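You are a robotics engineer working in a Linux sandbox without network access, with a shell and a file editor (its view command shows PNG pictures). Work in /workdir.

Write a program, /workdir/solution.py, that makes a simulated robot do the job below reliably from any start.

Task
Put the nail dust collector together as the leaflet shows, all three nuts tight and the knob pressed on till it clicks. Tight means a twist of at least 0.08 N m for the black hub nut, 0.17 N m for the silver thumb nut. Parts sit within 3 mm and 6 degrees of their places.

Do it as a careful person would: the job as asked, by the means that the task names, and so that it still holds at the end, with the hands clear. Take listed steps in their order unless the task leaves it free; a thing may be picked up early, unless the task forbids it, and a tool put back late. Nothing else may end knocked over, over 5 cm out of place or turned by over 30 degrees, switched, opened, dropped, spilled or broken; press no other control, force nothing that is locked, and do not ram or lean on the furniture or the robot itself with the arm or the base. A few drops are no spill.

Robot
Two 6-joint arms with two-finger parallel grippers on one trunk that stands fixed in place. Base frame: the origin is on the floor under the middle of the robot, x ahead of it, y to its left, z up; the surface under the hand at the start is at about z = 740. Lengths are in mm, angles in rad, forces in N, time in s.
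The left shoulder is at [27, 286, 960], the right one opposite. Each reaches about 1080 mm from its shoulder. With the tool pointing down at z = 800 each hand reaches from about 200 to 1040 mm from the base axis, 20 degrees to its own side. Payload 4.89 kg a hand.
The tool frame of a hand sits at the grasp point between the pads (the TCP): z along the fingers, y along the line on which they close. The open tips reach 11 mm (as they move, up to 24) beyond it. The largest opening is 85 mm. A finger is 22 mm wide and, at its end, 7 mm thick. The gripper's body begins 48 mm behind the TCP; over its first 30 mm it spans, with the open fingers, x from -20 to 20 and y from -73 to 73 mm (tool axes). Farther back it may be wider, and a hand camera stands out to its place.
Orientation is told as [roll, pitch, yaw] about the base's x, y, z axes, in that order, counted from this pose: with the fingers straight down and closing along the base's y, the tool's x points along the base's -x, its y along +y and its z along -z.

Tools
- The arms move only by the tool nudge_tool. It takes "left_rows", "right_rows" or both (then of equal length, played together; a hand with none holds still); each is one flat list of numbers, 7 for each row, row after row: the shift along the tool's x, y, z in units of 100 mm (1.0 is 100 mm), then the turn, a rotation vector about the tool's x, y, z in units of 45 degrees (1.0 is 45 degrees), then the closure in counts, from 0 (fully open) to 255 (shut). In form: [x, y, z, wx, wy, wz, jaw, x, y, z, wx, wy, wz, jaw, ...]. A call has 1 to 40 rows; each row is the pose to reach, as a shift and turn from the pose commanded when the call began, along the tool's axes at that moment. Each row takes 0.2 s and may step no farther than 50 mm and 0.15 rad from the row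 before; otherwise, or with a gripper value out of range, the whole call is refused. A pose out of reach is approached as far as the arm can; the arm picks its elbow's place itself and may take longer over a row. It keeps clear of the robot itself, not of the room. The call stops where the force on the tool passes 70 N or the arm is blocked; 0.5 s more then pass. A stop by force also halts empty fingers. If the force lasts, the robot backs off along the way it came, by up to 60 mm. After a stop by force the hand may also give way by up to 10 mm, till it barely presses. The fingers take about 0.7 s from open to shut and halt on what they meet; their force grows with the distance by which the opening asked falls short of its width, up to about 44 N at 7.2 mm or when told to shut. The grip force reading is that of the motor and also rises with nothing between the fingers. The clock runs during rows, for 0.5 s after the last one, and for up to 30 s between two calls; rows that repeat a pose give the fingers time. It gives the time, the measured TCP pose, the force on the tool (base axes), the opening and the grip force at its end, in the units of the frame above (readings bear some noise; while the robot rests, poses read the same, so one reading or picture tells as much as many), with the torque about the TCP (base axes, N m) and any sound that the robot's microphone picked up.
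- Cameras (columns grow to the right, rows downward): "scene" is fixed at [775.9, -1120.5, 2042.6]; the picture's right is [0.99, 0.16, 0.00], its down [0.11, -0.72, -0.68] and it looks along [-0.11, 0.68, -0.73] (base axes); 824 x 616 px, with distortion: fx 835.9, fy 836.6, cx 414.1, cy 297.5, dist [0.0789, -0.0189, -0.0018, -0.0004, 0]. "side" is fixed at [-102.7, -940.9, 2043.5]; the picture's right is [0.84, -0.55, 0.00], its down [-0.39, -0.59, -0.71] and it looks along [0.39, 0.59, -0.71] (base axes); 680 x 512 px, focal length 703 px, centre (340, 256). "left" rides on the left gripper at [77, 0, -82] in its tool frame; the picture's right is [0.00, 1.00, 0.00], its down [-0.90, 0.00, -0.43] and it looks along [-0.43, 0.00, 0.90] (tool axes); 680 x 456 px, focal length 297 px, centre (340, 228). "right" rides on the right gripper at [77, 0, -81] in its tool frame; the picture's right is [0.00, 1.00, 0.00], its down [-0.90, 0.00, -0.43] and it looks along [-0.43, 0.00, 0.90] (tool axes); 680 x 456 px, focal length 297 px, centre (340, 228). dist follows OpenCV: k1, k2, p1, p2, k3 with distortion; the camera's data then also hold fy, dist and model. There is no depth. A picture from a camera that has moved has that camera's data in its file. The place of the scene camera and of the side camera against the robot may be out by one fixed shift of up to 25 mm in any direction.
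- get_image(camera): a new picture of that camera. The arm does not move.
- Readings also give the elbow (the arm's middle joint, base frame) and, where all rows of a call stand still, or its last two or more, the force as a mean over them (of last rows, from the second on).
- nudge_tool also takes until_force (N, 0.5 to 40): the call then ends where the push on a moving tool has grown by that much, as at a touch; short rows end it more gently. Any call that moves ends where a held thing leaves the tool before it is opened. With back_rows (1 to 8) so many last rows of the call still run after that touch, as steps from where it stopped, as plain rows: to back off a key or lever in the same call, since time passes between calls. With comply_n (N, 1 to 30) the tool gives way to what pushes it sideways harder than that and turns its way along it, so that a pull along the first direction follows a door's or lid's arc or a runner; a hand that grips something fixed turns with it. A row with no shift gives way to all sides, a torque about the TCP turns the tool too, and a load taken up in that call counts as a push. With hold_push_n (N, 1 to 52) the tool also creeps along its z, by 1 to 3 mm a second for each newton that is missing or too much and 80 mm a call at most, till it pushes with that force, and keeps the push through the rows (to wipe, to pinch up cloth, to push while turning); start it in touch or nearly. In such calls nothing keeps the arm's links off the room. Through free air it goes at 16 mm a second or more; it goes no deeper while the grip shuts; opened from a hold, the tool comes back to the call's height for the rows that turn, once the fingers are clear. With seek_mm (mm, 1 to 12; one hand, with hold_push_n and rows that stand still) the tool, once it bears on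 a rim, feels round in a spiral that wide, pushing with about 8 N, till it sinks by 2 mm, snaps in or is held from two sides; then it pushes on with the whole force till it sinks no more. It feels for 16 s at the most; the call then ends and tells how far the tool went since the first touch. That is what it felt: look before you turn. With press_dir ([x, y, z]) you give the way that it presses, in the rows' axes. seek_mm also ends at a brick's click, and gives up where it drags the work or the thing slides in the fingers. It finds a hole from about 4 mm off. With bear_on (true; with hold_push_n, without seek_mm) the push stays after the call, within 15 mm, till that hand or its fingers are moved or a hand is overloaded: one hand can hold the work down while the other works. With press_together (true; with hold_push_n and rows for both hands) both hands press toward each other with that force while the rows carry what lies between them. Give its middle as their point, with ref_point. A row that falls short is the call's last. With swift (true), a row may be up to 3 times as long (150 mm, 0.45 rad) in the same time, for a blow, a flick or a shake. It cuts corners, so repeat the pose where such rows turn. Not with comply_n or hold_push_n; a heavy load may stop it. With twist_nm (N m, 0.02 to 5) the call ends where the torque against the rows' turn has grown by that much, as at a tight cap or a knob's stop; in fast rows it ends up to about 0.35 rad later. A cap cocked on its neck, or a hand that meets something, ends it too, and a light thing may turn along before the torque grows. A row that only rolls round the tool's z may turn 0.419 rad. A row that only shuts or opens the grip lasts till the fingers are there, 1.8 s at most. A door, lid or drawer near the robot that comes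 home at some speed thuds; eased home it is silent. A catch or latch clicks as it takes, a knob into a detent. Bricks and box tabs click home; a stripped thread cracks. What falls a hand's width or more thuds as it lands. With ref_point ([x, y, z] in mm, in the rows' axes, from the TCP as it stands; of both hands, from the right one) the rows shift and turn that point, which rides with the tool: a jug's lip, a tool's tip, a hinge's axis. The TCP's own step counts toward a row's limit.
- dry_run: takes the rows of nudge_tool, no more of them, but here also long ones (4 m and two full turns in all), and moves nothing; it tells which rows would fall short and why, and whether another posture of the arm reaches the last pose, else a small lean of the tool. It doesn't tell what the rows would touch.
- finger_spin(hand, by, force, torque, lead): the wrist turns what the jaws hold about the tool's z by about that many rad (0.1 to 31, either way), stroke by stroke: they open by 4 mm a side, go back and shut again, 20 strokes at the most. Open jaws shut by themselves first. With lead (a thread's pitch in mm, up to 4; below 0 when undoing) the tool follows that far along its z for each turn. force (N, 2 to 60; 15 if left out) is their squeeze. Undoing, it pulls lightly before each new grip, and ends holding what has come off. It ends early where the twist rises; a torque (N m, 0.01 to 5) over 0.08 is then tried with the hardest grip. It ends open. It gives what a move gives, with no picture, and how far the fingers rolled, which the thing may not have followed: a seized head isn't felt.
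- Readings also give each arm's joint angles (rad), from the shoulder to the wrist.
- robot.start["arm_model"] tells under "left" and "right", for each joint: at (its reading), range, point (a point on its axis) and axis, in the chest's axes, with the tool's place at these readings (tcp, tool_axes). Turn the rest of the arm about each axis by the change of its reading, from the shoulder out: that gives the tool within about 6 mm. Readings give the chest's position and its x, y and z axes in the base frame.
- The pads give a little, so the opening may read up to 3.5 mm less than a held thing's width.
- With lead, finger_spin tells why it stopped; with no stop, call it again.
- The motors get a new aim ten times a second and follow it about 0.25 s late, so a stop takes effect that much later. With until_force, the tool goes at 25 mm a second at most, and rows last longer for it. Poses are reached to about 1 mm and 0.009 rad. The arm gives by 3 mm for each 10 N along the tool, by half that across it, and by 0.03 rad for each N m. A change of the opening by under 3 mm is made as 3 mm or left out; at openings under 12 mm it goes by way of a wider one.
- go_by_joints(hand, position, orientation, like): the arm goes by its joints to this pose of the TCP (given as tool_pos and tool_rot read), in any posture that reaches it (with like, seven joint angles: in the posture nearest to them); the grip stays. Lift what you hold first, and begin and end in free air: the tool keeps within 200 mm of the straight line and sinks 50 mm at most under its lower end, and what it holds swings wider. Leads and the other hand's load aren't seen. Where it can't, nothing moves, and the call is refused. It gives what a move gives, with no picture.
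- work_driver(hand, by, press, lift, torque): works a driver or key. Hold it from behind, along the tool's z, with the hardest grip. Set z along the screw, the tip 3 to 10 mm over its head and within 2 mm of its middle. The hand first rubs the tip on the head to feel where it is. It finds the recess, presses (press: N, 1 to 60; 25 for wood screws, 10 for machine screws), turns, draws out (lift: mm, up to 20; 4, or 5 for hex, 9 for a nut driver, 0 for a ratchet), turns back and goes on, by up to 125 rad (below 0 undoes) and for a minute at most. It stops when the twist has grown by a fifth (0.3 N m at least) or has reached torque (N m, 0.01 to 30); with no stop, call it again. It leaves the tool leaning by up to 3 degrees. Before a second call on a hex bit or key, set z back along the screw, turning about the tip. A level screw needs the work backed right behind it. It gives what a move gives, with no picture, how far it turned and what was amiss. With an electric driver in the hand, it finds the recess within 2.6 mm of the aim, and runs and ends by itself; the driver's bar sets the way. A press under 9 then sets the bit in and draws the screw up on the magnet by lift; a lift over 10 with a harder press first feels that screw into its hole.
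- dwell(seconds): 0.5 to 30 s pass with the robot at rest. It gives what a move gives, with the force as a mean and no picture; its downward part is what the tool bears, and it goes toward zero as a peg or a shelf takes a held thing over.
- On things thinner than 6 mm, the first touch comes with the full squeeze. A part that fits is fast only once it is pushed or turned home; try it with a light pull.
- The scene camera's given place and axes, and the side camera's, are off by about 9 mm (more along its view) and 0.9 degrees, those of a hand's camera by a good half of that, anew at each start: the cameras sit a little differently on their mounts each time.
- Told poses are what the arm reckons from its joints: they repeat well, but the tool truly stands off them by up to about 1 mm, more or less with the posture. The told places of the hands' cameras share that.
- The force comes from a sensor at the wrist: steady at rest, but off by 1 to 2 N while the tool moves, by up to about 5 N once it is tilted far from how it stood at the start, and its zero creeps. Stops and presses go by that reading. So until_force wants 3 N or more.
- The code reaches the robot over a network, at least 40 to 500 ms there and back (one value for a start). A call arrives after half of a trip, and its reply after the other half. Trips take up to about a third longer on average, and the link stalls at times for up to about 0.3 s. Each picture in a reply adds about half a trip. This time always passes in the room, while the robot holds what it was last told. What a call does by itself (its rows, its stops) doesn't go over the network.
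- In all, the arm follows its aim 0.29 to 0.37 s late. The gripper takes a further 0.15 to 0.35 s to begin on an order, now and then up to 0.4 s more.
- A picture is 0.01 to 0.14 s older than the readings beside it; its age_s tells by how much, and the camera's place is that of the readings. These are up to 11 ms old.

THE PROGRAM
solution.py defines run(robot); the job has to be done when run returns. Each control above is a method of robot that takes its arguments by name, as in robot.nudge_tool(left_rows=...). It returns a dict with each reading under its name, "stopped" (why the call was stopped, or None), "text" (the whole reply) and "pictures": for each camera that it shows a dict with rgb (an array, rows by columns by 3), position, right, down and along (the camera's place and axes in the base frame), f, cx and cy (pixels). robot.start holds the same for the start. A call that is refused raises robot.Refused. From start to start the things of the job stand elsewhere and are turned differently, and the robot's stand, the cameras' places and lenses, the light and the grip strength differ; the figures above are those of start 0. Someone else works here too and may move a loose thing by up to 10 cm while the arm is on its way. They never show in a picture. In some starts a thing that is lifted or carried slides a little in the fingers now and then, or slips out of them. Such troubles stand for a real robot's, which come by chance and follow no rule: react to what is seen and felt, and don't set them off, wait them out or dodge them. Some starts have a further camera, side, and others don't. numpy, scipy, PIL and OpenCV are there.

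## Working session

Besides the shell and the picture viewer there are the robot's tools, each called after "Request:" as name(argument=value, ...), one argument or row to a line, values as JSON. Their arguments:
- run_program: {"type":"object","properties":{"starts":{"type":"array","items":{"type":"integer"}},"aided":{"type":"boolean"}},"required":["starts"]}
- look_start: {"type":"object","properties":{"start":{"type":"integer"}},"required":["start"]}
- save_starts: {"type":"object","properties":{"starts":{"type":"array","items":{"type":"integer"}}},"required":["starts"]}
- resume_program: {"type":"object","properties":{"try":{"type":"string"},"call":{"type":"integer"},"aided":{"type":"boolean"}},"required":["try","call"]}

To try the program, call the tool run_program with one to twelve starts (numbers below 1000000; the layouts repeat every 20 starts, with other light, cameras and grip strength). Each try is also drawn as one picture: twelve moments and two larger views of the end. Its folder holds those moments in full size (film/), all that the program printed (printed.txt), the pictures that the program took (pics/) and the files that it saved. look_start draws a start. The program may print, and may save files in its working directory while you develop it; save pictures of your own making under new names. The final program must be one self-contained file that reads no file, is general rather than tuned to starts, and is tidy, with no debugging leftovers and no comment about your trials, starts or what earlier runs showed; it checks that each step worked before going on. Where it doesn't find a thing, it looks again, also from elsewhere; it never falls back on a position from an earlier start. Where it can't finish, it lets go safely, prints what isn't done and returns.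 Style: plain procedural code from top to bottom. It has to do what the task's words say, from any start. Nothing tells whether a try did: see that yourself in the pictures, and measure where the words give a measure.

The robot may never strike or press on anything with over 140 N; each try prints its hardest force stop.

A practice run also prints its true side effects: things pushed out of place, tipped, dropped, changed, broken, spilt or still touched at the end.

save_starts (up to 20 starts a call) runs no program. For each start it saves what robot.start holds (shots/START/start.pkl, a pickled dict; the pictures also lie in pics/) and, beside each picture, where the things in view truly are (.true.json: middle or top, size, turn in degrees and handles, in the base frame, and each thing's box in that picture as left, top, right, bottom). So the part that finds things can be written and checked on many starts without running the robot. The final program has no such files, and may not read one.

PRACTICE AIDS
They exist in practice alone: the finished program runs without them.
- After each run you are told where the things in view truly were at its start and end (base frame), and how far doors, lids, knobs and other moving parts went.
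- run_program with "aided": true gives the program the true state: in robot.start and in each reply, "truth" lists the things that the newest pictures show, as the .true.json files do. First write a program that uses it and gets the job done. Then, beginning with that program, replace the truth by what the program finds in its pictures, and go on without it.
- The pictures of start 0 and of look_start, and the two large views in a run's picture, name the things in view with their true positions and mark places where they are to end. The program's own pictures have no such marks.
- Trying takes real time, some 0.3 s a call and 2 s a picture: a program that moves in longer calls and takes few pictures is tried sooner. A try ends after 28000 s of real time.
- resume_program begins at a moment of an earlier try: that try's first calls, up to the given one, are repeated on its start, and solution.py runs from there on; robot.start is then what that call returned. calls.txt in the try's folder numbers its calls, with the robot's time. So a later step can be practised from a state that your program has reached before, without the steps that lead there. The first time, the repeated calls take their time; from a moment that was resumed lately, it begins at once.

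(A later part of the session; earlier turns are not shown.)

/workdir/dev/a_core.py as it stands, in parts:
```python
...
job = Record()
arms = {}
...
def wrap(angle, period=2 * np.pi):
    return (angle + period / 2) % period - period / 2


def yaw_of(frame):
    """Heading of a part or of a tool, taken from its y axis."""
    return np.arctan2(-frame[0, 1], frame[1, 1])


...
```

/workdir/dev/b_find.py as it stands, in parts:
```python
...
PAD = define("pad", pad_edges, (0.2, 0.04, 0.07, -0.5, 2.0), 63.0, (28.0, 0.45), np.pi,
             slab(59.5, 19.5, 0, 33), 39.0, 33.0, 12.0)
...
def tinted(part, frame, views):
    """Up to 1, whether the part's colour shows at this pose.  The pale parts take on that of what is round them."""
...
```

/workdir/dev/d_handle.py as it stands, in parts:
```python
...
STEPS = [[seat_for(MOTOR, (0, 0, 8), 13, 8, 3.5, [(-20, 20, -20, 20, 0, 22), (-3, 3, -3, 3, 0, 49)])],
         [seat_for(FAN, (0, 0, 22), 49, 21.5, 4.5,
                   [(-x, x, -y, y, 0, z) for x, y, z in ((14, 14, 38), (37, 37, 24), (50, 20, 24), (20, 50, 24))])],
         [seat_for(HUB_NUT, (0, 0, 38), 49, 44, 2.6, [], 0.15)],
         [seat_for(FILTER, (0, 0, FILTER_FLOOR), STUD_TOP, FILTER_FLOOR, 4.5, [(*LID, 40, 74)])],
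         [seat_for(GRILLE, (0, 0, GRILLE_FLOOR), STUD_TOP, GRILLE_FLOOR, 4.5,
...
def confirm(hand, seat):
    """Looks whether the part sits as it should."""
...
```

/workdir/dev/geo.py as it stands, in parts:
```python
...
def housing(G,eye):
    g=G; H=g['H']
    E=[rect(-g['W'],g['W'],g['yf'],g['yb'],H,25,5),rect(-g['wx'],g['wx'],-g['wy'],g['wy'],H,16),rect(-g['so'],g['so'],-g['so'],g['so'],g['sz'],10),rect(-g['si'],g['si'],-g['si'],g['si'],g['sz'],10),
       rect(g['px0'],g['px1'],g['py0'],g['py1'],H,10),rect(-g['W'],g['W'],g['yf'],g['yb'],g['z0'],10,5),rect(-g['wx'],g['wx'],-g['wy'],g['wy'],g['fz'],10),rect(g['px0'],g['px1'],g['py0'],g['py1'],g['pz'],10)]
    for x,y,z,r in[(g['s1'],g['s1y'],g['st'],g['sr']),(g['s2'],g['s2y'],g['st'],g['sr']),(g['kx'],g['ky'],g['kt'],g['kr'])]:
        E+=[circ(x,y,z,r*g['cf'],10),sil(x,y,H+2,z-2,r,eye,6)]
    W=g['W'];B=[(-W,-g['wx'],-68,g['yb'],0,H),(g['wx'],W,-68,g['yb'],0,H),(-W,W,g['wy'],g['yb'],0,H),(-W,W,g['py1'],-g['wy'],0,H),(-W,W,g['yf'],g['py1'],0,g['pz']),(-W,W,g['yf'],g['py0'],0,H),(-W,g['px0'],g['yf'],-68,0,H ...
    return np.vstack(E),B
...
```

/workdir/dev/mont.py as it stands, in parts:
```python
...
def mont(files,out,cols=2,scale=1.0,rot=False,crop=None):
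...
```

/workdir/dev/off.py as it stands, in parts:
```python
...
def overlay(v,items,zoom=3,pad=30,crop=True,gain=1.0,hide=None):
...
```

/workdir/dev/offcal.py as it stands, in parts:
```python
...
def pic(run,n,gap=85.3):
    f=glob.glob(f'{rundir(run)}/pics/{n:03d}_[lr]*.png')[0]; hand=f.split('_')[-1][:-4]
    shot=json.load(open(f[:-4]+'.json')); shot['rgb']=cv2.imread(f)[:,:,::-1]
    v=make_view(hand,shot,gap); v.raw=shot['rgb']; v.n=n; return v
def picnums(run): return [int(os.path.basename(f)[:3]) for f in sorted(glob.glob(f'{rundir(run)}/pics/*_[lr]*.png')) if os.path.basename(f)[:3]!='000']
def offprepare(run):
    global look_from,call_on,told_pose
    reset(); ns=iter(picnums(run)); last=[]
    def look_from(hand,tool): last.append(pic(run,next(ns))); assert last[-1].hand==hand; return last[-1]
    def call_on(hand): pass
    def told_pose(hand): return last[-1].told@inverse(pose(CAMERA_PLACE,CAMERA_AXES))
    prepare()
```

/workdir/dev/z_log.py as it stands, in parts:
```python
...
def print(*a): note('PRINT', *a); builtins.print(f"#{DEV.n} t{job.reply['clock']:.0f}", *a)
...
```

Request:
run_program(
  starts=[212,213,214,215,216,217,218,219,220,221,222,223],
)

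```text
start 212: the program ran to its end; ended at 993 s after 406 calls; force stops 0; side effects: none; picture: runs/021_start212/film.png
truly, at the start (base frame, mm): collector housing middle [691.0, 55.0, 784.0], turned 107.0 degrees; fan motor middle [645.0, -123.0, 768.0], turned -90.0 degrees; fan wheel middle [750.0, -150.0, 756.0], turned -90.0 degrees; pleated filter middle [861.0, 381.0, 758.0], turned 177.0 degrees; grille middle [672.0, 341.0, 757.0], turned 89.0 degrees; wrist pad middle [833.0, -165.0, 764.0], turned -90.0 degrees; black hub nut middle [648.0, -208.0, 754.0], turned 166.0 degrees; silver thumb nut middle [703.0, -229.0, 755.0], turned 90.0 degrees; silver thumb nut middle [778.0, -337.0, 747.0], turned -79.0 degrees; speed knob middle [645.0, -253.0, 756.0], turned 90.0 degrees; parts board middle [755.0, 323.0, 744.0], turned -89.0 degrees; parts board middle [730.0, -185.0, 744.0], turned -90.0 degrees
truly, at the end (base frame, mm): collector housing middle [690.0, 55.0, 784.0], turned 106.0 degrees; fan motor middle [664.0, 47.0, 768.0], turned -75.0 degrees; fan wheel middle [664.0, 47.0, 770.0], turned 0.0 degrees; pleated filter middle [665.0, 47.0, 804.0], turned 107.0 degrees; grille middle [664.0, 47.0, 823.0], turned 106.0 degrees; wrist pad middle [765.0, 51.0, 803.0], turned -74.0 degrees; black hub nut middle [664.0, 47.0, 785.0], turned 129.0 degrees; silver thumb nut middle [642.0, 122.0, 824.0], turned 2.0 degrees; silver thumb nut middle [686.0, -28.0, 824.0], turned -114.0 degrees; speed knob middle [738.0, 138.0, 803.0], turned 106.0 degrees; purple towel middle [768.0, 564.0, 763.0], its own corners [[690.0, 628.0, 743.0], [762.0, 511.0, 742.0], [879.0, 507.0, 743.0], [733.0, 646.0, 751.0]], 25% lying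 open; parts board middle [755.0, 323.0, 744.0], turned -89.0 degrees
motor: fitted
fan: it slipped out of the fingers
fan: fitted
hub nut: fitted
filter: fitted
grille: fitted
thumb nut: fitted
thumb nut: the fingers shut to 0.0 mm
thumb nut: fitted
knob: fitted
pad: fitted
The dust collector is put together.

start 213: the program ran to its end; ended at 879 s after 374 calls; force stops 0; side effects: none; picture: runs/021_start213/film.png
truly, at the start (base frame, mm): collector housing middle [539.0, 51.0, 784.0], turned 86.0 degrees; fan motor middle [545.0, -123.0, 768.0], turned -90.0 degrees; fan wheel middle [650.0, -150.0, 756.0], turned -90.0 degrees; pleated filter middle [723.0, 314.0, 758.0], turned -85.0 degrees; grille middle [568.0, 301.0, 757.0], turned -85.0 degrees; wrist pad middle [733.0, -165.0, 764.0], turned -90.0 degrees; black hub nut middle [533.0, -177.0, 754.0], turned 124.0 degrees; silver thumb nut middle [605.0, -253.0, 755.0], turned 90.0 degrees; silver thumb nut middle [699.0, -279.0, 755.0], turned 171.0 degrees; speed knob middle [529.0, -286.0, 756.0], turned -151.0 degrees; parts board middle [630.0, -185.0, 744.0], turned -90.0 degrees; parts board middle [645.0, 308.0, 744.0], turned -85.0 degrees
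truly, at the end (base frame, mm): collector housing middle [539.0, 51.0, 784.0], turned 85.0 degrees; fan motor middle [512.0, 54.0, 768.0], turned -96.0 degrees; fan wheel middle [512.0, 54.0, 770.0], turned -57.0 degrees; pleated filter middle [512.0, 53.0, 804.0], turned -95.0 degrees; grille middle [512.0, 54.0, 823.0], turned -95.0 degrees; wrist pad middle [607.0, 22.0, 803.0], turned 85.0 degrees; black hub nut middle [512.0, 54.0, 785.0], turned 122.0 degrees; silver thumb nut middle [505.0, -24.0, 824.0], turned 20.0 degrees; silver thumb nut middle [518.0, 131.0, 824.0], turned 159.0 degrees; speed knob middle [614.0, 111.0, 803.0], turned -156.0 degrees; purple towel middle [668.0, 564.0, 763.0], its own corners [[590.0, 628.0, 743.0], [662.0, 511.0, 742.0], [779.0, 507.0, 743.0], [634.0, 646.0, 751.0]], 25% lying open; parts board middle [645.0, 308.0, 744.0], turned -85.0 degrees; parts board middle [630.0, -185.0, 744.0], turned -90.0 degrees
motor: fitted
fan: the fingers shut to 0.0 mm
fan: fitted
hub nut: fitted
filter: fitted
grille: fitted
thumb nut: fitted
thumb nut: fitted
knob: fitted
pad: fitted
The dust collector is put together.

start 214: the program ran to its end; ended at 757 s after 342 calls; force stops 0; side effects: none; picture: runs/021_start214/film.png
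truly, at the start (base frame, mm): collector housing middle [599.0, 96.0, 784.0], turned -86.0 degrees; fan motor middle [545.0, -73.0, 768.0], turned -90.0 degrees; fan wheel middle [650.0, -100.0, 756.0], turned -90.0 degrees; pleated filter middle [736.0, 363.0, 758.0], turned -90.0 degrees; grille middle [535.0, 445.0, 757.0], turned 8.0 degrees; wrist pad middle [733.0, -115.0, 764.0], turned -90.0 degrees; black hub nut middle [545.0, -140.0, 754.0], turned 90.0 degrees; silver thumb nut middle [616.0, -217.0, 755.0], turned -18.0 degrees; silver thumb nut middle [720.0, -229.0, 755.0], turned -161.0 degrees; speed knob middle [545.0, -203.0, 756.0], turned 90.0 degrees; parts board middle [658.0, 363.0, 744.0], turned -90.0 degrees; parts board middle [630.0, -135.0, 744.0], turned -90.0 degrees; dust collector leaflet middle [930.0, 105.0, 873.0], turned -90.0 degrees; purple towel middle [668.0, 614.0, 763.0], its own corners [[590.0, 678.0, 743.0], [662.0, 561.0, 742.0], [779.0, 557.0, 743.0], [634.0, 696.0, 751.0]], 25% lying open
truly, at the end (base frame, mm): collector housing middle [599.0, 96.0, 784.0], turned -85.0 degrees; fan motor middle [626.0, 98.0, 768.0], turned -87.0 degrees; fan wheel middle [626.0, 98.0, 770.0], turned -118.0 degrees; pleated filter middle [626.0, 98.0, 804.0], turned -86.0 degrees; grille middle [626.0, 99.0, 823.0], turned 94.0 degrees; wrist pad middle [526.0, 115.0, 803.0], turned 95.0 degrees; black hub nut middle [626.0, 98.0, 785.0], turned 83.0 degrees; silver thumb nut middle [620.0, 176.0, 824.0], turned -27.0 degrees; silver thumb nut middle [632.0, 20.0, 824.0], turned -173.0 degrees; speed knob middle [534.0, 25.0, 803.0], turned 95.0 degrees; parts board middle [658.0, 363.0, 744.0], turned -90.0 degrees; purple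 towel middle [668.0, 614.0, 763.0], its own corners [[590.0, 678.0, 743.0], [662.0, 561.0, 742.0], [779.0, 557.0, 743.0], [634.0, 696.0, 751.0]], 25% lying open; parts board middle [630.0, -135.0, 744.0], turned -90.0 degrees
motor: fitted
fan: fitted
hub nut: fitted
filter: fitted
grille: fitted
thumb nut: fitted
thumb nut: fitted
knob: fitted
pad: fitted
The dust collector is put together.

start 215: the program ran to its end; ended at 882 s after 387 calls; force stops 0; side effects: none; picture: runs/021_start215/film.png
truly, at the start (base frame, mm): collector housing middle [647.0, 47.0, 784.0], turned -81.0 degrees; fan motor middle [545.0, -123.0, 768.0], turned -90.0 degrees; fan wheel middle [650.0, -150.0, 756.0], turned -90.0 degrees; pleated filter middle [738.0, 295.0, 758.0], turned -90.0 degrees; grille middle [520.0, 322.0, 757.0], turned -60.0 degrees; wrist pad middle [765.0, -144.0, 764.0], turned -103.0 degrees; black hub nut middle [552.0, -302.0, 746.0], turned -76.0 degrees; silver thumb nut middle [605.0, -253.0, 755.0], turned 90.0 degrees; silver thumb nut middle [654.0, -332.0, 747.0], turned -135.0 degrees; speed knob middle [543.0, -184.0, 756.0], turned 24.0 degrees; parts board middle [660.0, 295.0, 744.0], turned -90.0 degrees; parts board middle [630.0, -185.0, 744.0], turned -90.0 degrees; dust collector leaflet middle [930.0, 55.0, 873.0], turned -90.0 degrees; purple towel middle [668.0, 564.0, 763.0], its own corners [[590.0, 628.0, 743.0], [662.0, 511.0, 742.0], [779.0, 507.0, 743.0], [634.0, 646.0, 751.0]], 25% lying open
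truly, at the end (base frame, mm): collector housing middle [648.0, 47.0, 784.0], turned -81.0 degrees; fan motor middle [674.0, 51.0, 768.0], turned -82.0 degrees; fan wheel middle [674.0, 51.0, 770.0], turned -119.0 degrees; pleated filter middle [675.0, 51.0, 804.0], turned -81.0 degrees; grille middle [674.0, 51.0, 823.0], turned -81.0 degrees; wrist pad middle [574.0, 58.0, 803.0], turned 99.0 degrees; black hub nut middle [674.0, 51.0, 785.0], turned -1.0 degrees; silver thumb nut middle [661.0, 128.0, 824.0], turned 81.0 degrees; silver thumb nut middle [687.0, -26.0, 824.0], turned -146.0 degrees; speed knob middle [589.0, -30.0, 803.0], turned 31.0 degrees; purple towel middle [668.0, 564.0, 763.0], its own corners [[590.0, 628.0, 743.0], [662.0, 511.0, 742.0], [779.0, 507.0, 743.0], [634.0, 646.0, 751.0]], 25% lying open; parts board middle [660.0, 295.0, 744.0], turned -90.0 degrees; parts board middle [630.0, -185.0, 744.0], turned -90.0 degrees
motor: fitted
fan: fitted
hub nut: fitted
filter: fitted
grille: fitted
thumb nut: fitted
thumb nut: fitted
knob: fitted
pad: the pad is not seen in its place
pad: it lay too close to the housing, and was drawn aside
pad: fitted
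The dust collector is put together.

start 216: the program ran to its end; ended at 798 s after 363 calls; force stops 0; side effects: none; picture: runs/021_start216/film.png
truly, at the start (base frame, mm): collector housing middle [648.0, 151.0, 784.0], turned 81.0 degrees; fan motor middle [545.0, -23.0, 768.0], turned -90.0 degrees; fan wheel middle [650.0, -50.0, 756.0], turned -90.0 degrees; pleated filter middle [738.0, 395.0, 758.0], turned -90.0 degrees; grille middle [516.0, 447.0, 757.0], turned -89.0 degrees; wrist pad middle [754.0, -90.0, 764.0], turned 70.0 degrees; black hub nut middle [545.0, -90.0, 754.0], turned 90.0 degrees; silver thumb nut middle [618.0, -137.0, 755.0], turned -85.0 degrees; silver thumb nut middle [691.0, -206.0, 747.0], turned 167.0 degrees; speed knob middle [623.0, -186.0, 756.0], turned -64.0 degrees; parts board middle [660.0, 395.0, 744.0], turned -90.0 degrees; parts board middle [630.0, -85.0, 744.0], turned -90.0 degrees; dust collector leaflet middle [938.0, 171.0, 873.0], turned -90.0 degrees; purple towel middle [668.0, 664.0, 763.0], its own corners [[590.0, 728.0, 743.0], [662.0, 611.0, 742.0], [779.0, 607.0, 743.0], [634.0, 746.0, 751.0]], 25% lying open
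truly, at the end (base frame, mm): collector housing middle [648.0, 150.0, 784.0], turned 81.0 degrees; fan motor middle [621.0, 154.0, 768.0], turned -101.0 degrees; fan wheel middle [621.0, 154.0, 770.0], turned -118.0 degrees; pleated filter middle [622.0, 154.0, 804.0], turned -99.0 degrees; grille middle [621.0, 154.0, 823.0], turned -99.0 degrees; wrist pad middle [714.0, 115.0, 803.0], turned 81.0 degrees; black hub nut middle [621.0, 154.0, 785.0], turned 86.0 degrees; silver thumb nut middle [608.0, 77.0, 824.0], turned -95.0 degrees; silver thumb nut middle [633.0, 231.0, 824.0], turned 60.0 degrees; speed knob middle [727.0, 204.0, 803.0], turned -75.0 degrees; parts board middle [660.0, 395.0, 744.0], turned -90.0 degrees; purple towel middle [668.0, 664.0, 763.0], its own corners [[590.0, 728.0, 743.0], [662.0, 611.0, 742.0], [779.0, 607.0, 743.0], [634.0, 746.0, 751.0]], 25% lying open
motor: fitted
fan: fitted
hub nut: fitted
filter: fitted
grille: fitted
thumb nut: fitted
thumb nut: fitted
knob: fitted
pad: fitted
The dust collector is put together.

start 217: the program ran to its end; ended at 853 s after 362 calls; force stops 0; side effects: none; picture: runs/021_start217/film.png
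truly, at the start (base frame, mm): collector housing middle [618.0, 73.0, 784.0], turned -88.0 degrees; fan motor middle [539.0, -132.0, 768.0], turned 0.0 degrees; fan wheel middle [639.0, -112.0, 756.0], turned 10.0 degrees; pleated filter middle [713.0, 305.0, 758.0], turned 63.0 degrees; grille middle [524.0, 291.0, 757.0], turned 90.0 degrees; wrist pad middle [775.0, -154.0, 761.0], turned 92.0 degrees; black hub nut middle [528.0, -303.0, 746.0], turned -169.0 degrees; silver thumb nut middle [574.0, -253.0, 755.0], turned 15.0 degrees; silver thumb nut middle [743.0, -253.0, 755.0], turned -171.0 degrees; speed knob middle [544.0, -194.0, 756.0], turned -83.0 degrees; parts board middle [654.0, 299.0, 744.0], turned -93.0 degrees; parts board middle [630.0, -185.0, 744.0], turned -90.0 degrees; dust collector leaflet middle [930.0, 55.0, 873.0], turned -90.0 degrees; purple towel middle [668.0, 564.0, 763.0], its own corners [[590.0, 628.0, 743.0], [662.0, 511.0, 742.0], [779.0, 507.0, 743.0], [634.0, 646.0, 751.0]], 25% lying open
truly, at the end (base frame, mm): collector housing middle [618.0, 73.0, 784.0], turned -88.0 degrees; fan motor middle [645.0, 74.0, 768.0], turned 1.0 degrees; fan wheel middle [645.0, 74.0, 770.0], turned -18.0 degrees; pleated filter middle [645.0, 74.0, 804.0], turned 92.0 degrees; grille middle [645.0, 74.0, 823.0], turned 92.0 degrees; wrist pad middle [546.0, 95.0, 803.0], turned 92.0 degrees; black hub nut middle [645.0, 74.0, 785.0], turned 109.0 degrees; silver thumb nut middle [642.0, 152.0, 824.0], turned -5.0 degrees; silver thumb nut middle [648.0, -4.0, 824.0], turned 176.0 degrees; speed knob middle [550.0, 5.0, 803.0], turned -80.0 degrees; purple towel middle [668.0, 564.0, 763.0], its own corners [[590.0, 628.0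, 743.0], [662.0, 511.0, 742.0], [779.0, 507.0, 743.0], [634.0, 646.0, 751.0]], 25% lying open; parts board middle [654.0, 299.0, 744.0], turned -93.0 degrees; parts board middle [630.0, -185.0, 744.0], turned -90.0 degrees
motor: fitted
fan: fitted
hub nut: fitted
filter: fitted
grille: fitted
thumb nut: fitted
thumb nut: fitted
knob: fitted
pad: fitted
The dust collector is put together.

start 218: the program ran to its end; ended at 814 s after 369 calls; force stops 0; side effects: none; picture: runs/021_start218/film.png
truly, at the start (base frame, mm): collector housing middle [734.0, -2.0, 784.0], turned -81.0 degrees; fan motor middle [645.0, -173.0, 768.0], turned -90.0 degrees; fan wheel middle [750.0, -200.0, 756.0], turned -90.0 degrees; pleated filter middle [830.0, 293.0, 758.0], turned -91.0 degrees; grille middle [627.0, 300.0, 757.0], turned -78.0 degrees; wrist pad middle [833.0, -215.0, 764.0], turned -90.0 degrees; black hub nut middle [615.0, -286.0, 754.0], turned 128.0 degrees; silver thumb nut middle [722.0, -325.0, 755.0], turned 68.0 degrees; silver thumb nut middle [743.0, -384.0, 747.0], turned -129.0 degrees; speed knob middle [626.0, -350.0, 753.0], turned 118.0 degrees; parts board middle [752.0, 294.0, 744.0], turned -91.0 degrees; parts board middle [730.0, -235.0, 744.0], turned -90.0 degrees; purple towel middle [768.0, 514.0, 763.0], its own corners [[690.0, 578.0, 743.0], [762.0, 461.0, 742.0], [879.0, 457.0, 743.0], [734.0, 596.0, 751.0]], 25% lying open
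truly, at the end (base frame, mm): collector housing middle [734.0, -2.0, 784.0], turned -81.0 degrees; fan motor middle [760.0, 2.0, 768.0], turned -82.0 degrees; fan wheel middle [760.0, 2.0, 770.0], turned -14.0 degrees; pleated filter middle [761.0, 2.0, 804.0], turned -81.0 degrees; grille middle [761.0, 2.0, 823.0], turned -81.0 degrees; wrist pad middle [661.0, 10.0, 803.0], turned 99.0 degrees; black hub nut middle [760.0, 2.0, 785.0], turned 138.0 degrees; silver thumb nut middle [748.0, 79.0, 824.0], turned 57.0 degrees; silver thumb nut middle [773.0, -75.0, 824.0], turned -138.0 degrees; speed knob middle [675.0, -79.0, 803.0], turned -146.0 degrees; purple towel middle [768.0, 514.0, 763.0], its own corners [[690.0, 578.0, 743.0], [762.0, 461.0, 742.0], [879.0, 457.0, 743.0], [734.0, 596.0, 751.0]], 25% lying open; parts board middle [752.0, 294.0, 744.0], turned -91.0 degrees; parts board middle [730.0, -235.0, 744.0], turned -90.0 degrees
motor: fitted
fan: fitted
hub nut: fitted
filter: fitted
grille: fitted
thumb nut: fitted
thumb nut: fitted
knob: fitted
pad: fitted
The dust collector is put together.

start 219: the program ran to its end; ended at 837 s after 392 calls; force stops 0; side effects: none; picture: runs/021_start219/film.png
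truly, at the start (base frame, mm): collector housing middle [627.0, -5.0, 784.0], turned 99.0 degrees; fan motor middle [595.0, -173.0, 768.0], turned -90.0 degrees; fan wheel middle [700.0, -200.0, 756.0], turned -90.0 degrees; pleated filter middle [776.0, 245.0, 758.0], turned -91.0 degrees; grille middle [616.0, 279.0, 757.0], turned 97.0 degrees; wrist pad middle [783.0, -215.0, 764.0], turned -90.0 degrees; black hub nut middle [595.0, -240.0, 754.0], turned 90.0 degrees; silver thumb nut middle [655.0, -303.0, 755.0], turned 90.0 degrees; silver thumb nut middle [762.0, -325.0, 755.0], turned 109.0 degrees; speed knob middle [574.0, -349.0, 753.0], turned 169.0 degrees; parts board middle [698.0, 246.0, 744.0], turned -91.0 degrees; parts board middle [680.0, -235.0, 744.0], turned -90.0 degrees
truly, at the end (base frame, mm): collector housing middle [627.0, -5.0, 784.0], turned 99.0 degrees; fan motor middle [600.0, -9.0, 768.0], turned -82.0 degrees; fan wheel middle [600.0, -9.0, 770.0], turned -119.0 degrees; pleated filter middle [601.0, -9.0, 804.0], turned -81.0 degrees; grille middle [600.0, -9.0, 823.0], turned 99.0 degrees; wrist pad middle [700.0, -18.0, 803.0], turned -81.0 degrees; black hub nut middle [600.0, -9.0, 785.0], turned 84.0 degrees; silver thumb nut middle [588.0, 68.0, 824.0], turned 8.0 degrees; silver thumb nut middle [612.0, -86.0, 824.0], turned 94.0 degrees; speed knob middle [686.0, 71.0, 803.0], turned -96.0 degrees; purple towel middle [718.0, 514.0, 763.0], its own corners [[640.0, 578.0, 743.0], [712.0, 461.0, 742.0], [829.0, 457.0, 743.0], [684.0, 596.0, 751.0]], 25% lying open; parts board middle [680.0, -235.0, 744.0], turned -90.0 degrees; parts board middle [698.0, 246.0, 744.0], turned -91.0 degrees
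motor: fitted
fan: fitted
hub nut: fitted
filter: fitted
grille: fitted
thumb nut: fitted
thumb nut: the fingers shut to 0.0 mm
thumb nut: fitted
knob: fitted
pad: fitted
The dust collector is put together.

start 220: the program ran to its end; ended at 916 s after 379 calls; force stops 0; side effects: none; picture: runs/021_start220/film.png
truly, at the start (base frame, mm): collector housing middle [646.0, 42.0, 784.0], turned -84.0 degrees; fan motor middle [527.0, -129.0, 768.0], turned -153.0 degrees; fan wheel middle [650.0, -150.0, 756.0], turned -90.0 degrees; pleated filter middle [722.0, 329.0, 758.0], turned -92.0 degrees; grille middle [566.0, 333.0, 757.0], turned -92.0 degrees; wrist pad middle [733.0, -165.0, 764.0], turned -90.0 degrees; black hub nut middle [528.0, -233.0, 754.0], turned 29.0 degrees; silver thumb nut middle [617.0, -274.0, 755.0], turned 148.0 degrees; silver thumb nut middle [653.0, -353.0, 747.0], turned 109.0 degrees; speed knob middle [561.0, -282.0, 756.0], turned -86.0 degrees; parts board middle [644.0, 331.0, 744.0], turned -92.0 degrees; parts board middle [630.0, -185.0, 744.0], turned -90.0 degrees; dust collector leaflet middle [924.0, 179.0, 873.0], turned -91.0 degrees
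truly, at the end (base frame, mm): collector housing middle [646.0, 42.0, 784.0], turned -84.0 degrees; fan motor middle [673.0, 45.0, 768.0], turned -175.0 degrees; fan wheel middle [673.0, 45.0, 770.0], turned -119.0 degrees; pleated filter middle [673.0, 45.0, 804.0], turned -84.0 degrees; grille middle [673.0, 45.0, 823.0], turned -84.0 degrees; wrist pad middle [574.0, 60.0, 803.0], turned 96.0 degrees; black hub nut middle [673.0, 45.0, 785.0], turned 29.0 degrees; silver thumb nut middle [681.0, -33.0, 824.0], turned 137.0 degrees; silver thumb nut middle [665.0, 122.0, 824.0], turned 102.0 degrees; speed knob middle [583.0, -31.0, 803.0], turned -80.0 degrees; purple towel middle [668.0, 564.0, 763.0], its own corners [[590.0, 628.0, 743.0], [662.0, 511.0, 742.0], [779.0, 507.0, 743.0], [633.0, 646.0, 751.0]], 25% lying open; parts board middle [644.0, 331.0, 744.0], turned -92.0 degrees; parts board middle [630.0, -185.0, 744.0], turned -90.0 degrees
motor: fitted
fan: fitted
hub nut: fitted
filter: fitted
grille: fitted
thumb nut: fitted
thumb nut: the fingers shut to 0.0 mm
thumb nut: fitted
knob: fitted
pad: the pad is not seen in its place
pad: fitted
The dust collector is put together.

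start 221: the program ran to its end; ended at 854 s after 397 calls; force stops 0; side effects: none; picture: runs/021_start221/film.png
truly, at the start (base frame, mm): collector housing middle [726.0, 46.0, 784.0], turned -88.0 degrees; fan motor middle [645.0, -123.0, 768.0], turned -90.0 degrees; fan wheel middle [750.0, -150.0, 756.0], turned -90.0 degrees; pleated filter middle [840.0, 360.0, 758.0], turned -96.0 degrees; grille middle [625.0, 328.0, 757.0], turned -30.0 degrees; wrist pad middle [833.0, -165.0, 764.0], turned -90.0 degrees; black hub nut middle [660.0, -170.0, 754.0], turned 79.0 degrees; silver thumb nut middle [700.0, -266.0, 755.0], turned 75.0 degrees; silver thumb nut middle [748.0, -347.0, 747.0], turned -94.0 degrees; speed knob middle [643.0, -303.0, 748.0], turned 42.0 degrees; parts board middle [759.0, 298.0, 744.0], turned -90.0 degrees; parts board middle [730.0, -185.0, 744.0], turned -90.0 degrees; purple towel middle [768.0, 564.0, 763.0], its own corners [[690.0, 628.0, 743.0], [762.0, 511.0, 742.0], [879.0, 507.0, 743.0], [734.0, 646.0, 751.0]], 25% lying open
truly, at the end (base frame, mm): collector housing middle [726.0, 46.0, 784.0], turned -88.0 degrees; fan motor middle [753.0, 47.0, 768.0], turned -179.0 degrees; fan wheel middle [753.0, 47.0, 770.0], turned -118.0 degrees; pleated filter middle [753.0, 47.0, 804.0], turned -88.0 degrees; grille middle [753.0, 47.0, 823.0], turned -88.0 degrees; wrist pad middle [654.0, 68.0, 803.0], turned 92.0 degrees; black hub nut middle [753.0, 47.0, 785.0], turned 78.0 degrees; silver thumb nut middle [756.0, -31.0, 824.0], turned 65.0 degrees; silver thumb nut middle [750.0, 125.0, 824.0], turned -103.0 degrees; speed knob middle [658.0, -22.0, 803.0], turned 135.0 degrees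; purple towel middle [768.0, 564.0, 763.0], its own corners [[690.0, 628.0, 743.0], [762.0, 511.0, 742.0], [879.0, 507.0, 743.0], [734.0, 646.0, 751.0]], 25% lying open; parts board middle [759.0, 298.0, 744.0], turned -90.0 degrees
motor: fitted
fan: fitted
hub nut: fitted
filter: fitted
grille: fitted
thumb nut: fitted
thumb nut: fitted
knob: fitted
pad: the pad is not seen in its place
pad: it lay too close to the housing, and was drawn aside
pad: fitted
The dust collector is put together.

start 222: the program ran to its end; ended at 831 s after 361 calls; force stops 0; side effects: none; picture: runs/021_start222/film.png
truly, at the start (base frame, mm): collector housing middle [654.0, 105.0, 784.0], turned 163.0 degrees; fan motor middle [595.0, -73.0, 768.0], turned -90.0 degrees; fan wheel middle [700.0, -100.0, 756.0], turned -90.0 degrees; pleated filter middle [788.0, 345.0, 758.0], turned -90.0 degrees; grille middle [632.0, 345.0, 757.0], turned -90.0 degrees; wrist pad middle [783.0, -115.0, 764.0], turned -90.0 degrees; black hub nut middle [612.0, -124.0, 754.0], turned -29.0 degrees; silver thumb nut middle [671.0, -188.0, 755.0], turned 48.0 degrees; silver thumb nut middle [711.0, -303.0, 747.0], turned 159.0 degrees; speed knob middle [582.0, -186.0, 756.0], turned -166.0 degrees; parts board middle [710.0, 345.0, 744.0], turned -90.0 degrees; purple towel middle [718.0, 614.0, 763.0], its own corners [[640.0, 678.0, 743.0], [712.0, 561.0, 742.0], [829.0, 557.0, 743.0], [684.0, 696.0, 751.0]], 25% lying open; parts board middle [680.0, -135.0, 744.0], turned -90.0 degrees
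truly, at the end (base frame, mm): collector housing middle [653.0, 105.0, 784.0], turned 163.0 degrees; fan motor middle [646.0, 79.0, 768.0], turned -108.0 degrees; fan wheel middle [645.0, 79.0, 770.0], turned -120.0 degrees; pleated filter middle [646.0, 80.0, 804.0], turned -17.0 degrees; grille middle [645.0, 79.0, 823.0], turned -17.0 degrees; wrist pad middle [698.0, 165.0, 803.0], turned -17.0 degrees; black hub nut middle [646.0, 79.0, 785.0], turned -30.0 degrees; silver thumb nut middle [720.0, 56.0, 824.0], turned 35.0 degrees; silver thumb nut middle [571.0, 102.0, 824.0], turned 95.0 degrees; speed knob middle [611.0, 191.0, 803.0], turned -92.0 degrees; purple towel middle [718.0, 614.0, 763.0], its own corners [[640.0, 678.0, 743.0], [712.0, 561.0, 742.0], [829.0, 557.0, 743.0], [684.0, 696.0, 751.0]], 25% lying open; parts board middle [710.0, 345.0, 744.0], turned -90.0 degrees
motor: fitted
fan: fitted
hub nut: fitted
filter: fitted
grille: fitted
thumb nut: fitted
thumb nut: fitted
knob: fitted
pad: fitted
The dust collector is put together.

start 223: the program ran to its end; ended at 1155 s after 488 calls; force stops 0; side effects: none; picture: runs/021_start223/film.png
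truly, at the start (base frame, mm): collector housing middle [670.0, -4.0, 784.0], turned 4.0 degrees; fan motor middle [597.0, -184.0, 768.0], turned 101.0 degrees; fan wheel middle [700.0, -200.0, 756.0], turned -90.0 degrees; pleated filter middle [787.0, 269.0, 758.0], turned -89.0 degrees; grille middle [623.0, 286.0, 757.0], turned -100.0 degrees; wrist pad middle [783.0, -215.0, 764.0], turned -90.0 degrees; black hub nut middle [595.0, -240.0, 754.0], turned 90.0 degrees; silver thumb nut middle [660.0, -327.0, 755.0], turned -141.0 degrees; silver thumb nut middle [697.0, -387.0, 747.0], turned -138.0 degrees; speed knob middle [582.0, -285.0, 756.0], turned 96.0 degrees; parts board middle [709.0, 268.0, 744.0], turned -89.0 degrees; parts board middle [680.0, -235.0, 744.0], turned -90.0 degrees
truly, at the end (base frame, mm): collector housing middle [670.0, -4.0, 784.0], turned 4.0 degrees; fan motor middle [667.0, 23.0, 768.0], turned 94.0 degrees; fan wheel middle [667.0, 23.0, 770.0], turned -117.0 degrees; pleated filter middle [668.0, 23.0, 804.0], turned -176.0 degrees; grille middle [668.0, 23.0, 823.0], turned -177.0 degrees; wrist pad middle [651.0, -76.0, 803.0], turned 4.0 degrees; black hub nut middle [667.0, 23.0, 785.0], turned 75.0 degrees; silver thumb nut middle [590.0, 18.0, 824.0], turned -140.0 degrees; silver thumb nut middle [746.0, 28.0, 824.0], turned -147.0 degrees; speed knob middle [740.0, -69.0, 803.0], turned -51.0 degrees; purple towel middle [718.0, 514.0, 763.0], its own corners [[640.0, 578.0, 743.0], [712.0, 461.0, 742.0], [829.0, 457.0, 743.0], [683.0, 596.0, 751.0]], 25% lying open; parts board middle [709.0, 268.0, 744.0], turned -89.0 degrees; parts board middle [680.0, -235.0, 744.0], turned -90.0 degrees
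motor: fitted
fan: fitted
hub nut: fitted
filter: it slipped out of the fingers
filter: fitted
grille: fitted
thumb nut: it slipped out of the fingers
thumb nut: fitted
thumb nut: fitted
knob: it slipped out of the fingers
knob: fitted
pad: fitted
The dust collector is put together.
```

```bash
cd /workdir; cat dev/t35.py; cat dev/offcal.py | head -40; ls runs/021_start221 runs/021_start221/pics | head -20; ls runs/021_start221/pics | tail -12; tail -50 runs/021_start221/calls.txt | cut -c1-200
```

```text
exec(open('/workdir/dev/offcal.py').read())
res=[]
def trace(what,T,s):
    if what=='confirm': res.append(f"{T[2,3]-seat.place[2]:+.1f}/{np.hypot(*(T[:2,3]-seat.place[:2])):.1f}/{np.degrees(tilt_of(T)):.1f}({s:.2f})")
def test(views,s):
    global look_down_on,seat; seat=s; look_down_on=lambda h,p:views
    try: confirm('left',seat)
    except Trouble as t: res.append('FAIL '+str(t))
for d in sorted(glob.glob('runs/012_*')):
    res.clear(); L=open(d+'/log.txt').read()
    for m in re.finditer(r'\nconfirm \[([^\]]*)\]',L):
        ns=[int(x) for x in re.findall(r'#(\d+) look',L[:m.start()])][-2:]; V=[load(d,n) for n in ns]
        name=re.findall(r'STEP (.*) \d+',L[:m.start()])[-1]; p=np.array(m.group(1).split(),float)
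        test(V,min((s for st in STEPS for s in st if s.part.name==name),key=lambda s:apart(s.place,p)))
    print(d[-3:],*res)
for d in sorted(glob.glob('runs/015_*')):
    if d.endswith('208'): continue
    res.clear(); offprepare(d); job.taken=[st[0] for st in STEPS[:5]]+STEPS[5]+STEPS[7]; test([pic(d,n) for n in picnums(d)[-2:]],STEPS[8][0]); print(d[-3:],*res)
# offline state for a run of the clean build: replays its first pictures through prepare()
exec(open('/workdir/dev/off.py').read())
def pic(run,n,gap=85.3):
    f=glob.glob(f'{rundir(run)}/pics/{n:03d}_[lr]*.png')[0]; hand=f.split('_')[-1][:-4]
    shot=json.load(open(f[:-4]+'.json')); shot['rgb']=cv2.imread(f)[:,:,::-1]
    v=make_view(hand,shot,gap); v.raw=shot['rgb']; v.n=n; return v
def picnums(run): return [int(os.path.basename(f)[:3]) for f in sorted(glob.glob(f'{rundir(run)}/pics/*_[lr]*.png')) if os.path.basename(f)[:3]!='000']
def offprepare(run):
    global look_from,call_on,told_pose
    reset(); ns=iter(picnums(run)); last=[]
    def look_from(hand,tool): last.append(pic(run,next(ns))); assert last[-1].hand==hand; return last[-1]
    def call_on(hand): pass
    def told_pose(hand): return last[-1].told@inverse(pose(CAMERA_PLACE,CAMERA_AXES))
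    prepare()
runs/021_start221:
calls.txt
film
film.png
pics
printed.txt
solution.py

runs/021_start221/pics:
000_left.json
000_left.png
000_right.json
000_right.png
000_scene.json
000_scene.png
000_side.json
000_side.png
003_left.json
003_left.png
007_right.json
433_left.json
433_left.png
435_left.json
435_left.png
437_left.json
437_left.png
439_left.json
439_left.png
445_left.json
445_left.png
447_left.json
447_left.png
348 748.2 s nudge_tool
349 750.2 s nudge_tool
350 751.3 s nudge_tool
351 752.3 s nudge_tool
352 754.0 s nudge_tool
353 754.1 s get_image
354 758.1 s nudge_tool
355 758.1 s get_image
356 763.0 s nudge_tool
357 766.0 s nudge_tool
358 766.1 s get_image
359 769.6 s nudge_tool
360 769.6 s get_image
361 773.6 s nudge_tool
362 773.7 s get_image
363 778.0 s nudge_tool
364 778.1 s get_image
365 782.6 s nudge_tool
366 782.7 s get_image
367 795.3 s nudge_tool
368 796.4 s nudge_tool
369 798.5 s nudge_tool
370 800.4 s nudge_tool
371 801.7 s nudge_tool
372 802.6 s nudge_tool
373 803.9 s nudge_tool
374 804.8 s nudge_tool
375 805.7 s nudge_tool
376 809.3 s nudge_tool
377 809.4 s get_image
378 812.6 s nudge_tool
379 812.7 s get_image
380 816.7 s nudge_tool
381 816.8 s get_image
382 818.5 s nudge_tool
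383 818.5 s get_image
384 822.5 s nudge_tool
385 822.6 s get_image
386 827.7 s nudge_tool
387 827.8 s get_image
388 832.4 s nudge_tool
389 832.5 s get_image
390 841.5 s nudge_tool
391 842.4 s nudge_tool
392 843.3 s nudge_tool
393 845.5 s nudge_tool
394 845.5 s get_image
395 849.5 s nudge_tool
396 849.6 s get_image
397 853.8 s nudge_tool
```

View /workdir/runs/021_start221/film.png

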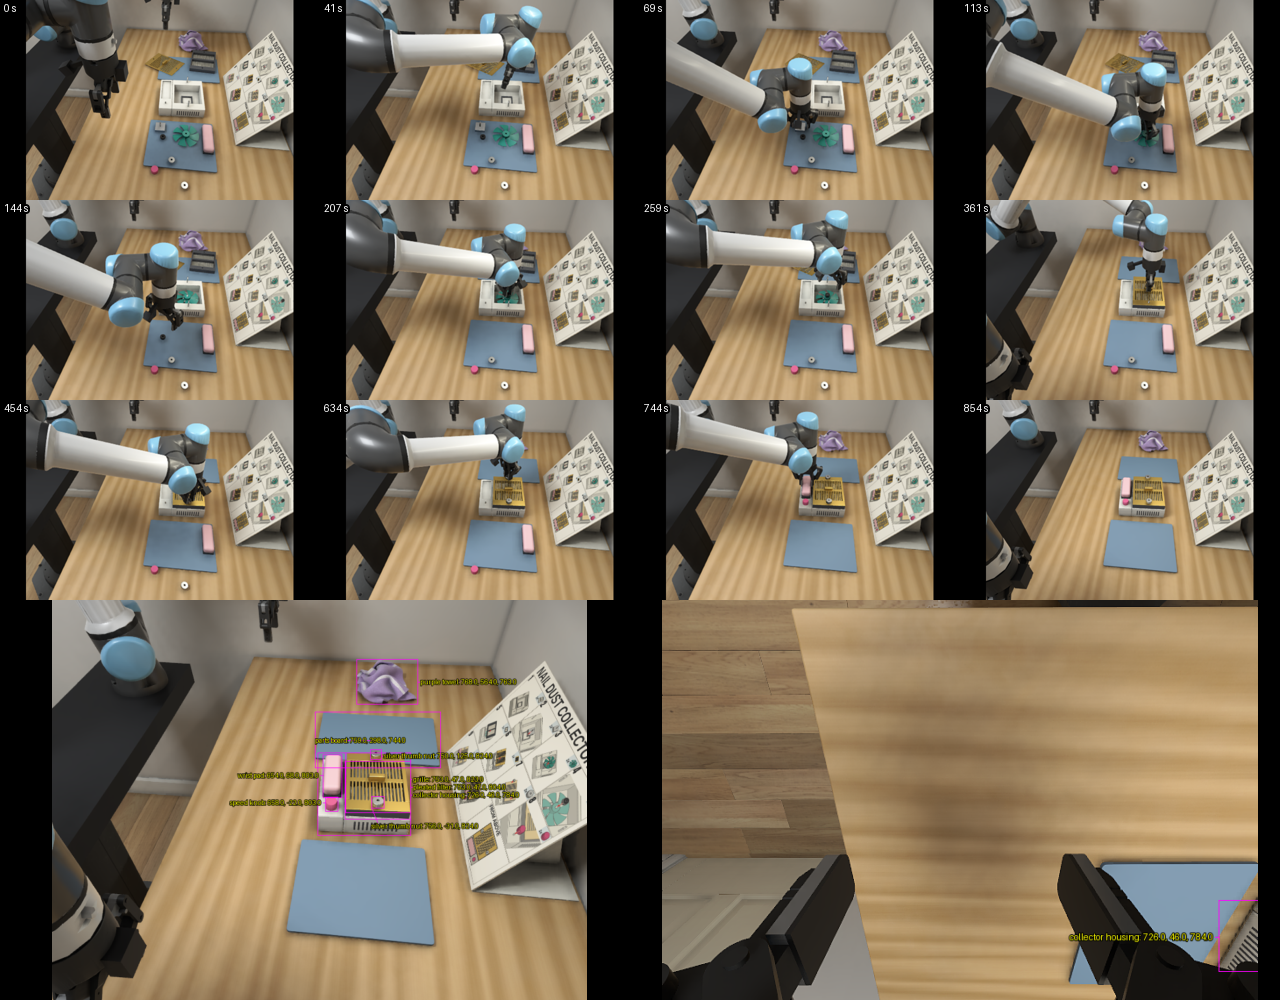

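```bash
cd /workdir && for s in 215 220 221; do echo $s; grep -n get_image runs/021_start$s/calls.txt | tail -24 | awk '{print $1"@"$2}' | cut -d: -f2 | tr '\n' ' '; echo; done
cat > dev/t44.py <<'E'
exec(open('/workdir/dev/offcal.py').read())
res=[]
def trace(what,T,s):
    if what=='confirm': res.append(f"{T[:3,3]-seat.place} y{np.degrees(wrap(yaw_of(T),np.pi)):.1f} ({s:.2f})"); global last; last=job.housing@T
    if what.startswith('housing'): res.append(f"{what} {T[2,3]-job.table:+.1f}({s:.2f})")
def test(views,s):
    global look_down_on,seat; seat=s; look_down_on=lambda h,p:views
    try: confirm('left',seat)
    except Trouble as t: res.append('FAIL '+str(t))
    res.append(f"tint {tinted(PAD,last,views):.2f}")
back={'215':int(sys.argv[1]),'220':int(sys.argv[2]),'221':16}
ims=[]
for d in sorted(glob.glob('runs/021_*'))+sorted(glob.glob('runs/015_*'))*0:
    if d.endswith('208'): continue
    offprepare(d); res.clear(); job.taken=[st[0] for st in STEPS[:5]]+STEPS[5]+STEPS[7]; k=back.get(d[-3:],2)
    V=[pic(d,n) for n in picnums(d)[-k:][:2]]; test(V,STEPS[8][0]); print(d[-3:],*res,flush=True)
    pickle.dump((dict(vars(job),taken=[],surveys={}),{h:vars(a) for h,a in arms.items()},[v.n for v in V]),open(f'/tmp/st{d[-3:]}.pkl','wb'))
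    if k>2: ims+=[overlay(v,[(pad_edges,last)],2,15) for v in V]
mont(ims,'/workdir/dev/m1.png',2,1)
E
```

```text
215
318@729.1 320@733.4 322@737.8 324@742.6 326@751.5 328@755.7 332@765.2 337@774.5 344@784.2 346@788.5 349@796.3 351@799.8 353@804.1 355@808.9 357@813.8 367@836.8 369@840.4 371@844.6 373@846.6 375@850.8 377@855.4 379@860.2 384@873.6 386@877.9 
220
266@641.3 304@752.6 306@757.2 308@762.1 310@766.0 312@770.5 316@781.4 320@788.5 337@814.5 339@819.0 341@823.6 343@827.6 345@832.1 347@838.6 349@843.1 353@852.9 358@863.3 365@874.0 367@878.5 370@886.8 372@890.7 374@895.2 376@901.5 378@906.6 
221
326@705.0 328@708.4 330@712.4 332@718.8 334@722.9 338@732.1 343@741.4 346@745.3 353@754.1 355@758.1 358@766.1 360@769.6 362@773.7 364@778.1 366@782.7 377@809.4 379@812.7 381@816.8 383@818.5 385@822.6 387@827.8 389@832.5 394@845.5 396@849.6 
```

```bash
cd /workdir && OMP_NUM_THREADS=1 python3 dev/t44.py 16 7 2>&1 | cut -c1-200
```

```text
212 housing +0.8(0.65) housing alone +0.7(0.81) [-0.29 -0.3   0.02] y0.3 (0.66) tint 1.00
213 housing +0.8(0.59) housing alone +1.2(0.59) [ 1.55 -0.39 -0.29] y-0.2 (0.58) FAIL the pad is not seen in its place tint 0.40
214 housing +2.2(0.67) housing alone +1.6(0.71) [-0.13  0.21 -0.11] y-0.0 (0.78) tint 1.00
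215 housing +1.8(0.67) housing alone +2.1(0.69) [ 1.05 -0.3   3.29] y-0.1 (0.68) FAIL the pad is not seen in its place tint 1.00
216 housing +1.2(0.82) housing alone +1.4(0.86) [-0.12  0.59  1.52] y-0.2 (0.55) FAIL the pad is not seen in its place tint 0.42
217 housing +2.7(0.64) housing alone +1.5(0.78) [0.14 0.14 0.03] y-0.1 (0.88) tint 1.00
218 housing +2.6(0.77) housing alone +3.3(0.74) [ 0.55 -0.21  2.05] y-0.1 (0.50) tint 1.00
219 housing +0.5(0.64) housing alone +0.6(0.79) [ 0.09 -0.28 -0.04] y0.0 (0.67) tint 1.00
220 housing +2.3(0.68) housing alone +1.0(0.68) [-0.49 -0.55  4.52] y-0.1 (0.58) FAIL the pad is not seen in its place tint 1.00
221 housing +1.9(0.65) housing alone +1.1(0.71) [-0.5  -0.66  4.65] y-0.1 (0.60) FAIL the pad is not seen in its place tint 1.00
222 housing +1.5(0.68) housing alone +0.4(0.88) [-0.64  0.18  0.48] y-0.2 (0.89) tint 1.00
223 housing +1.0(0.60) housing alone +0.6(0.65) [ 0.39 -0.17  0.11] y-0.0 (0.81) tint 1.00
```

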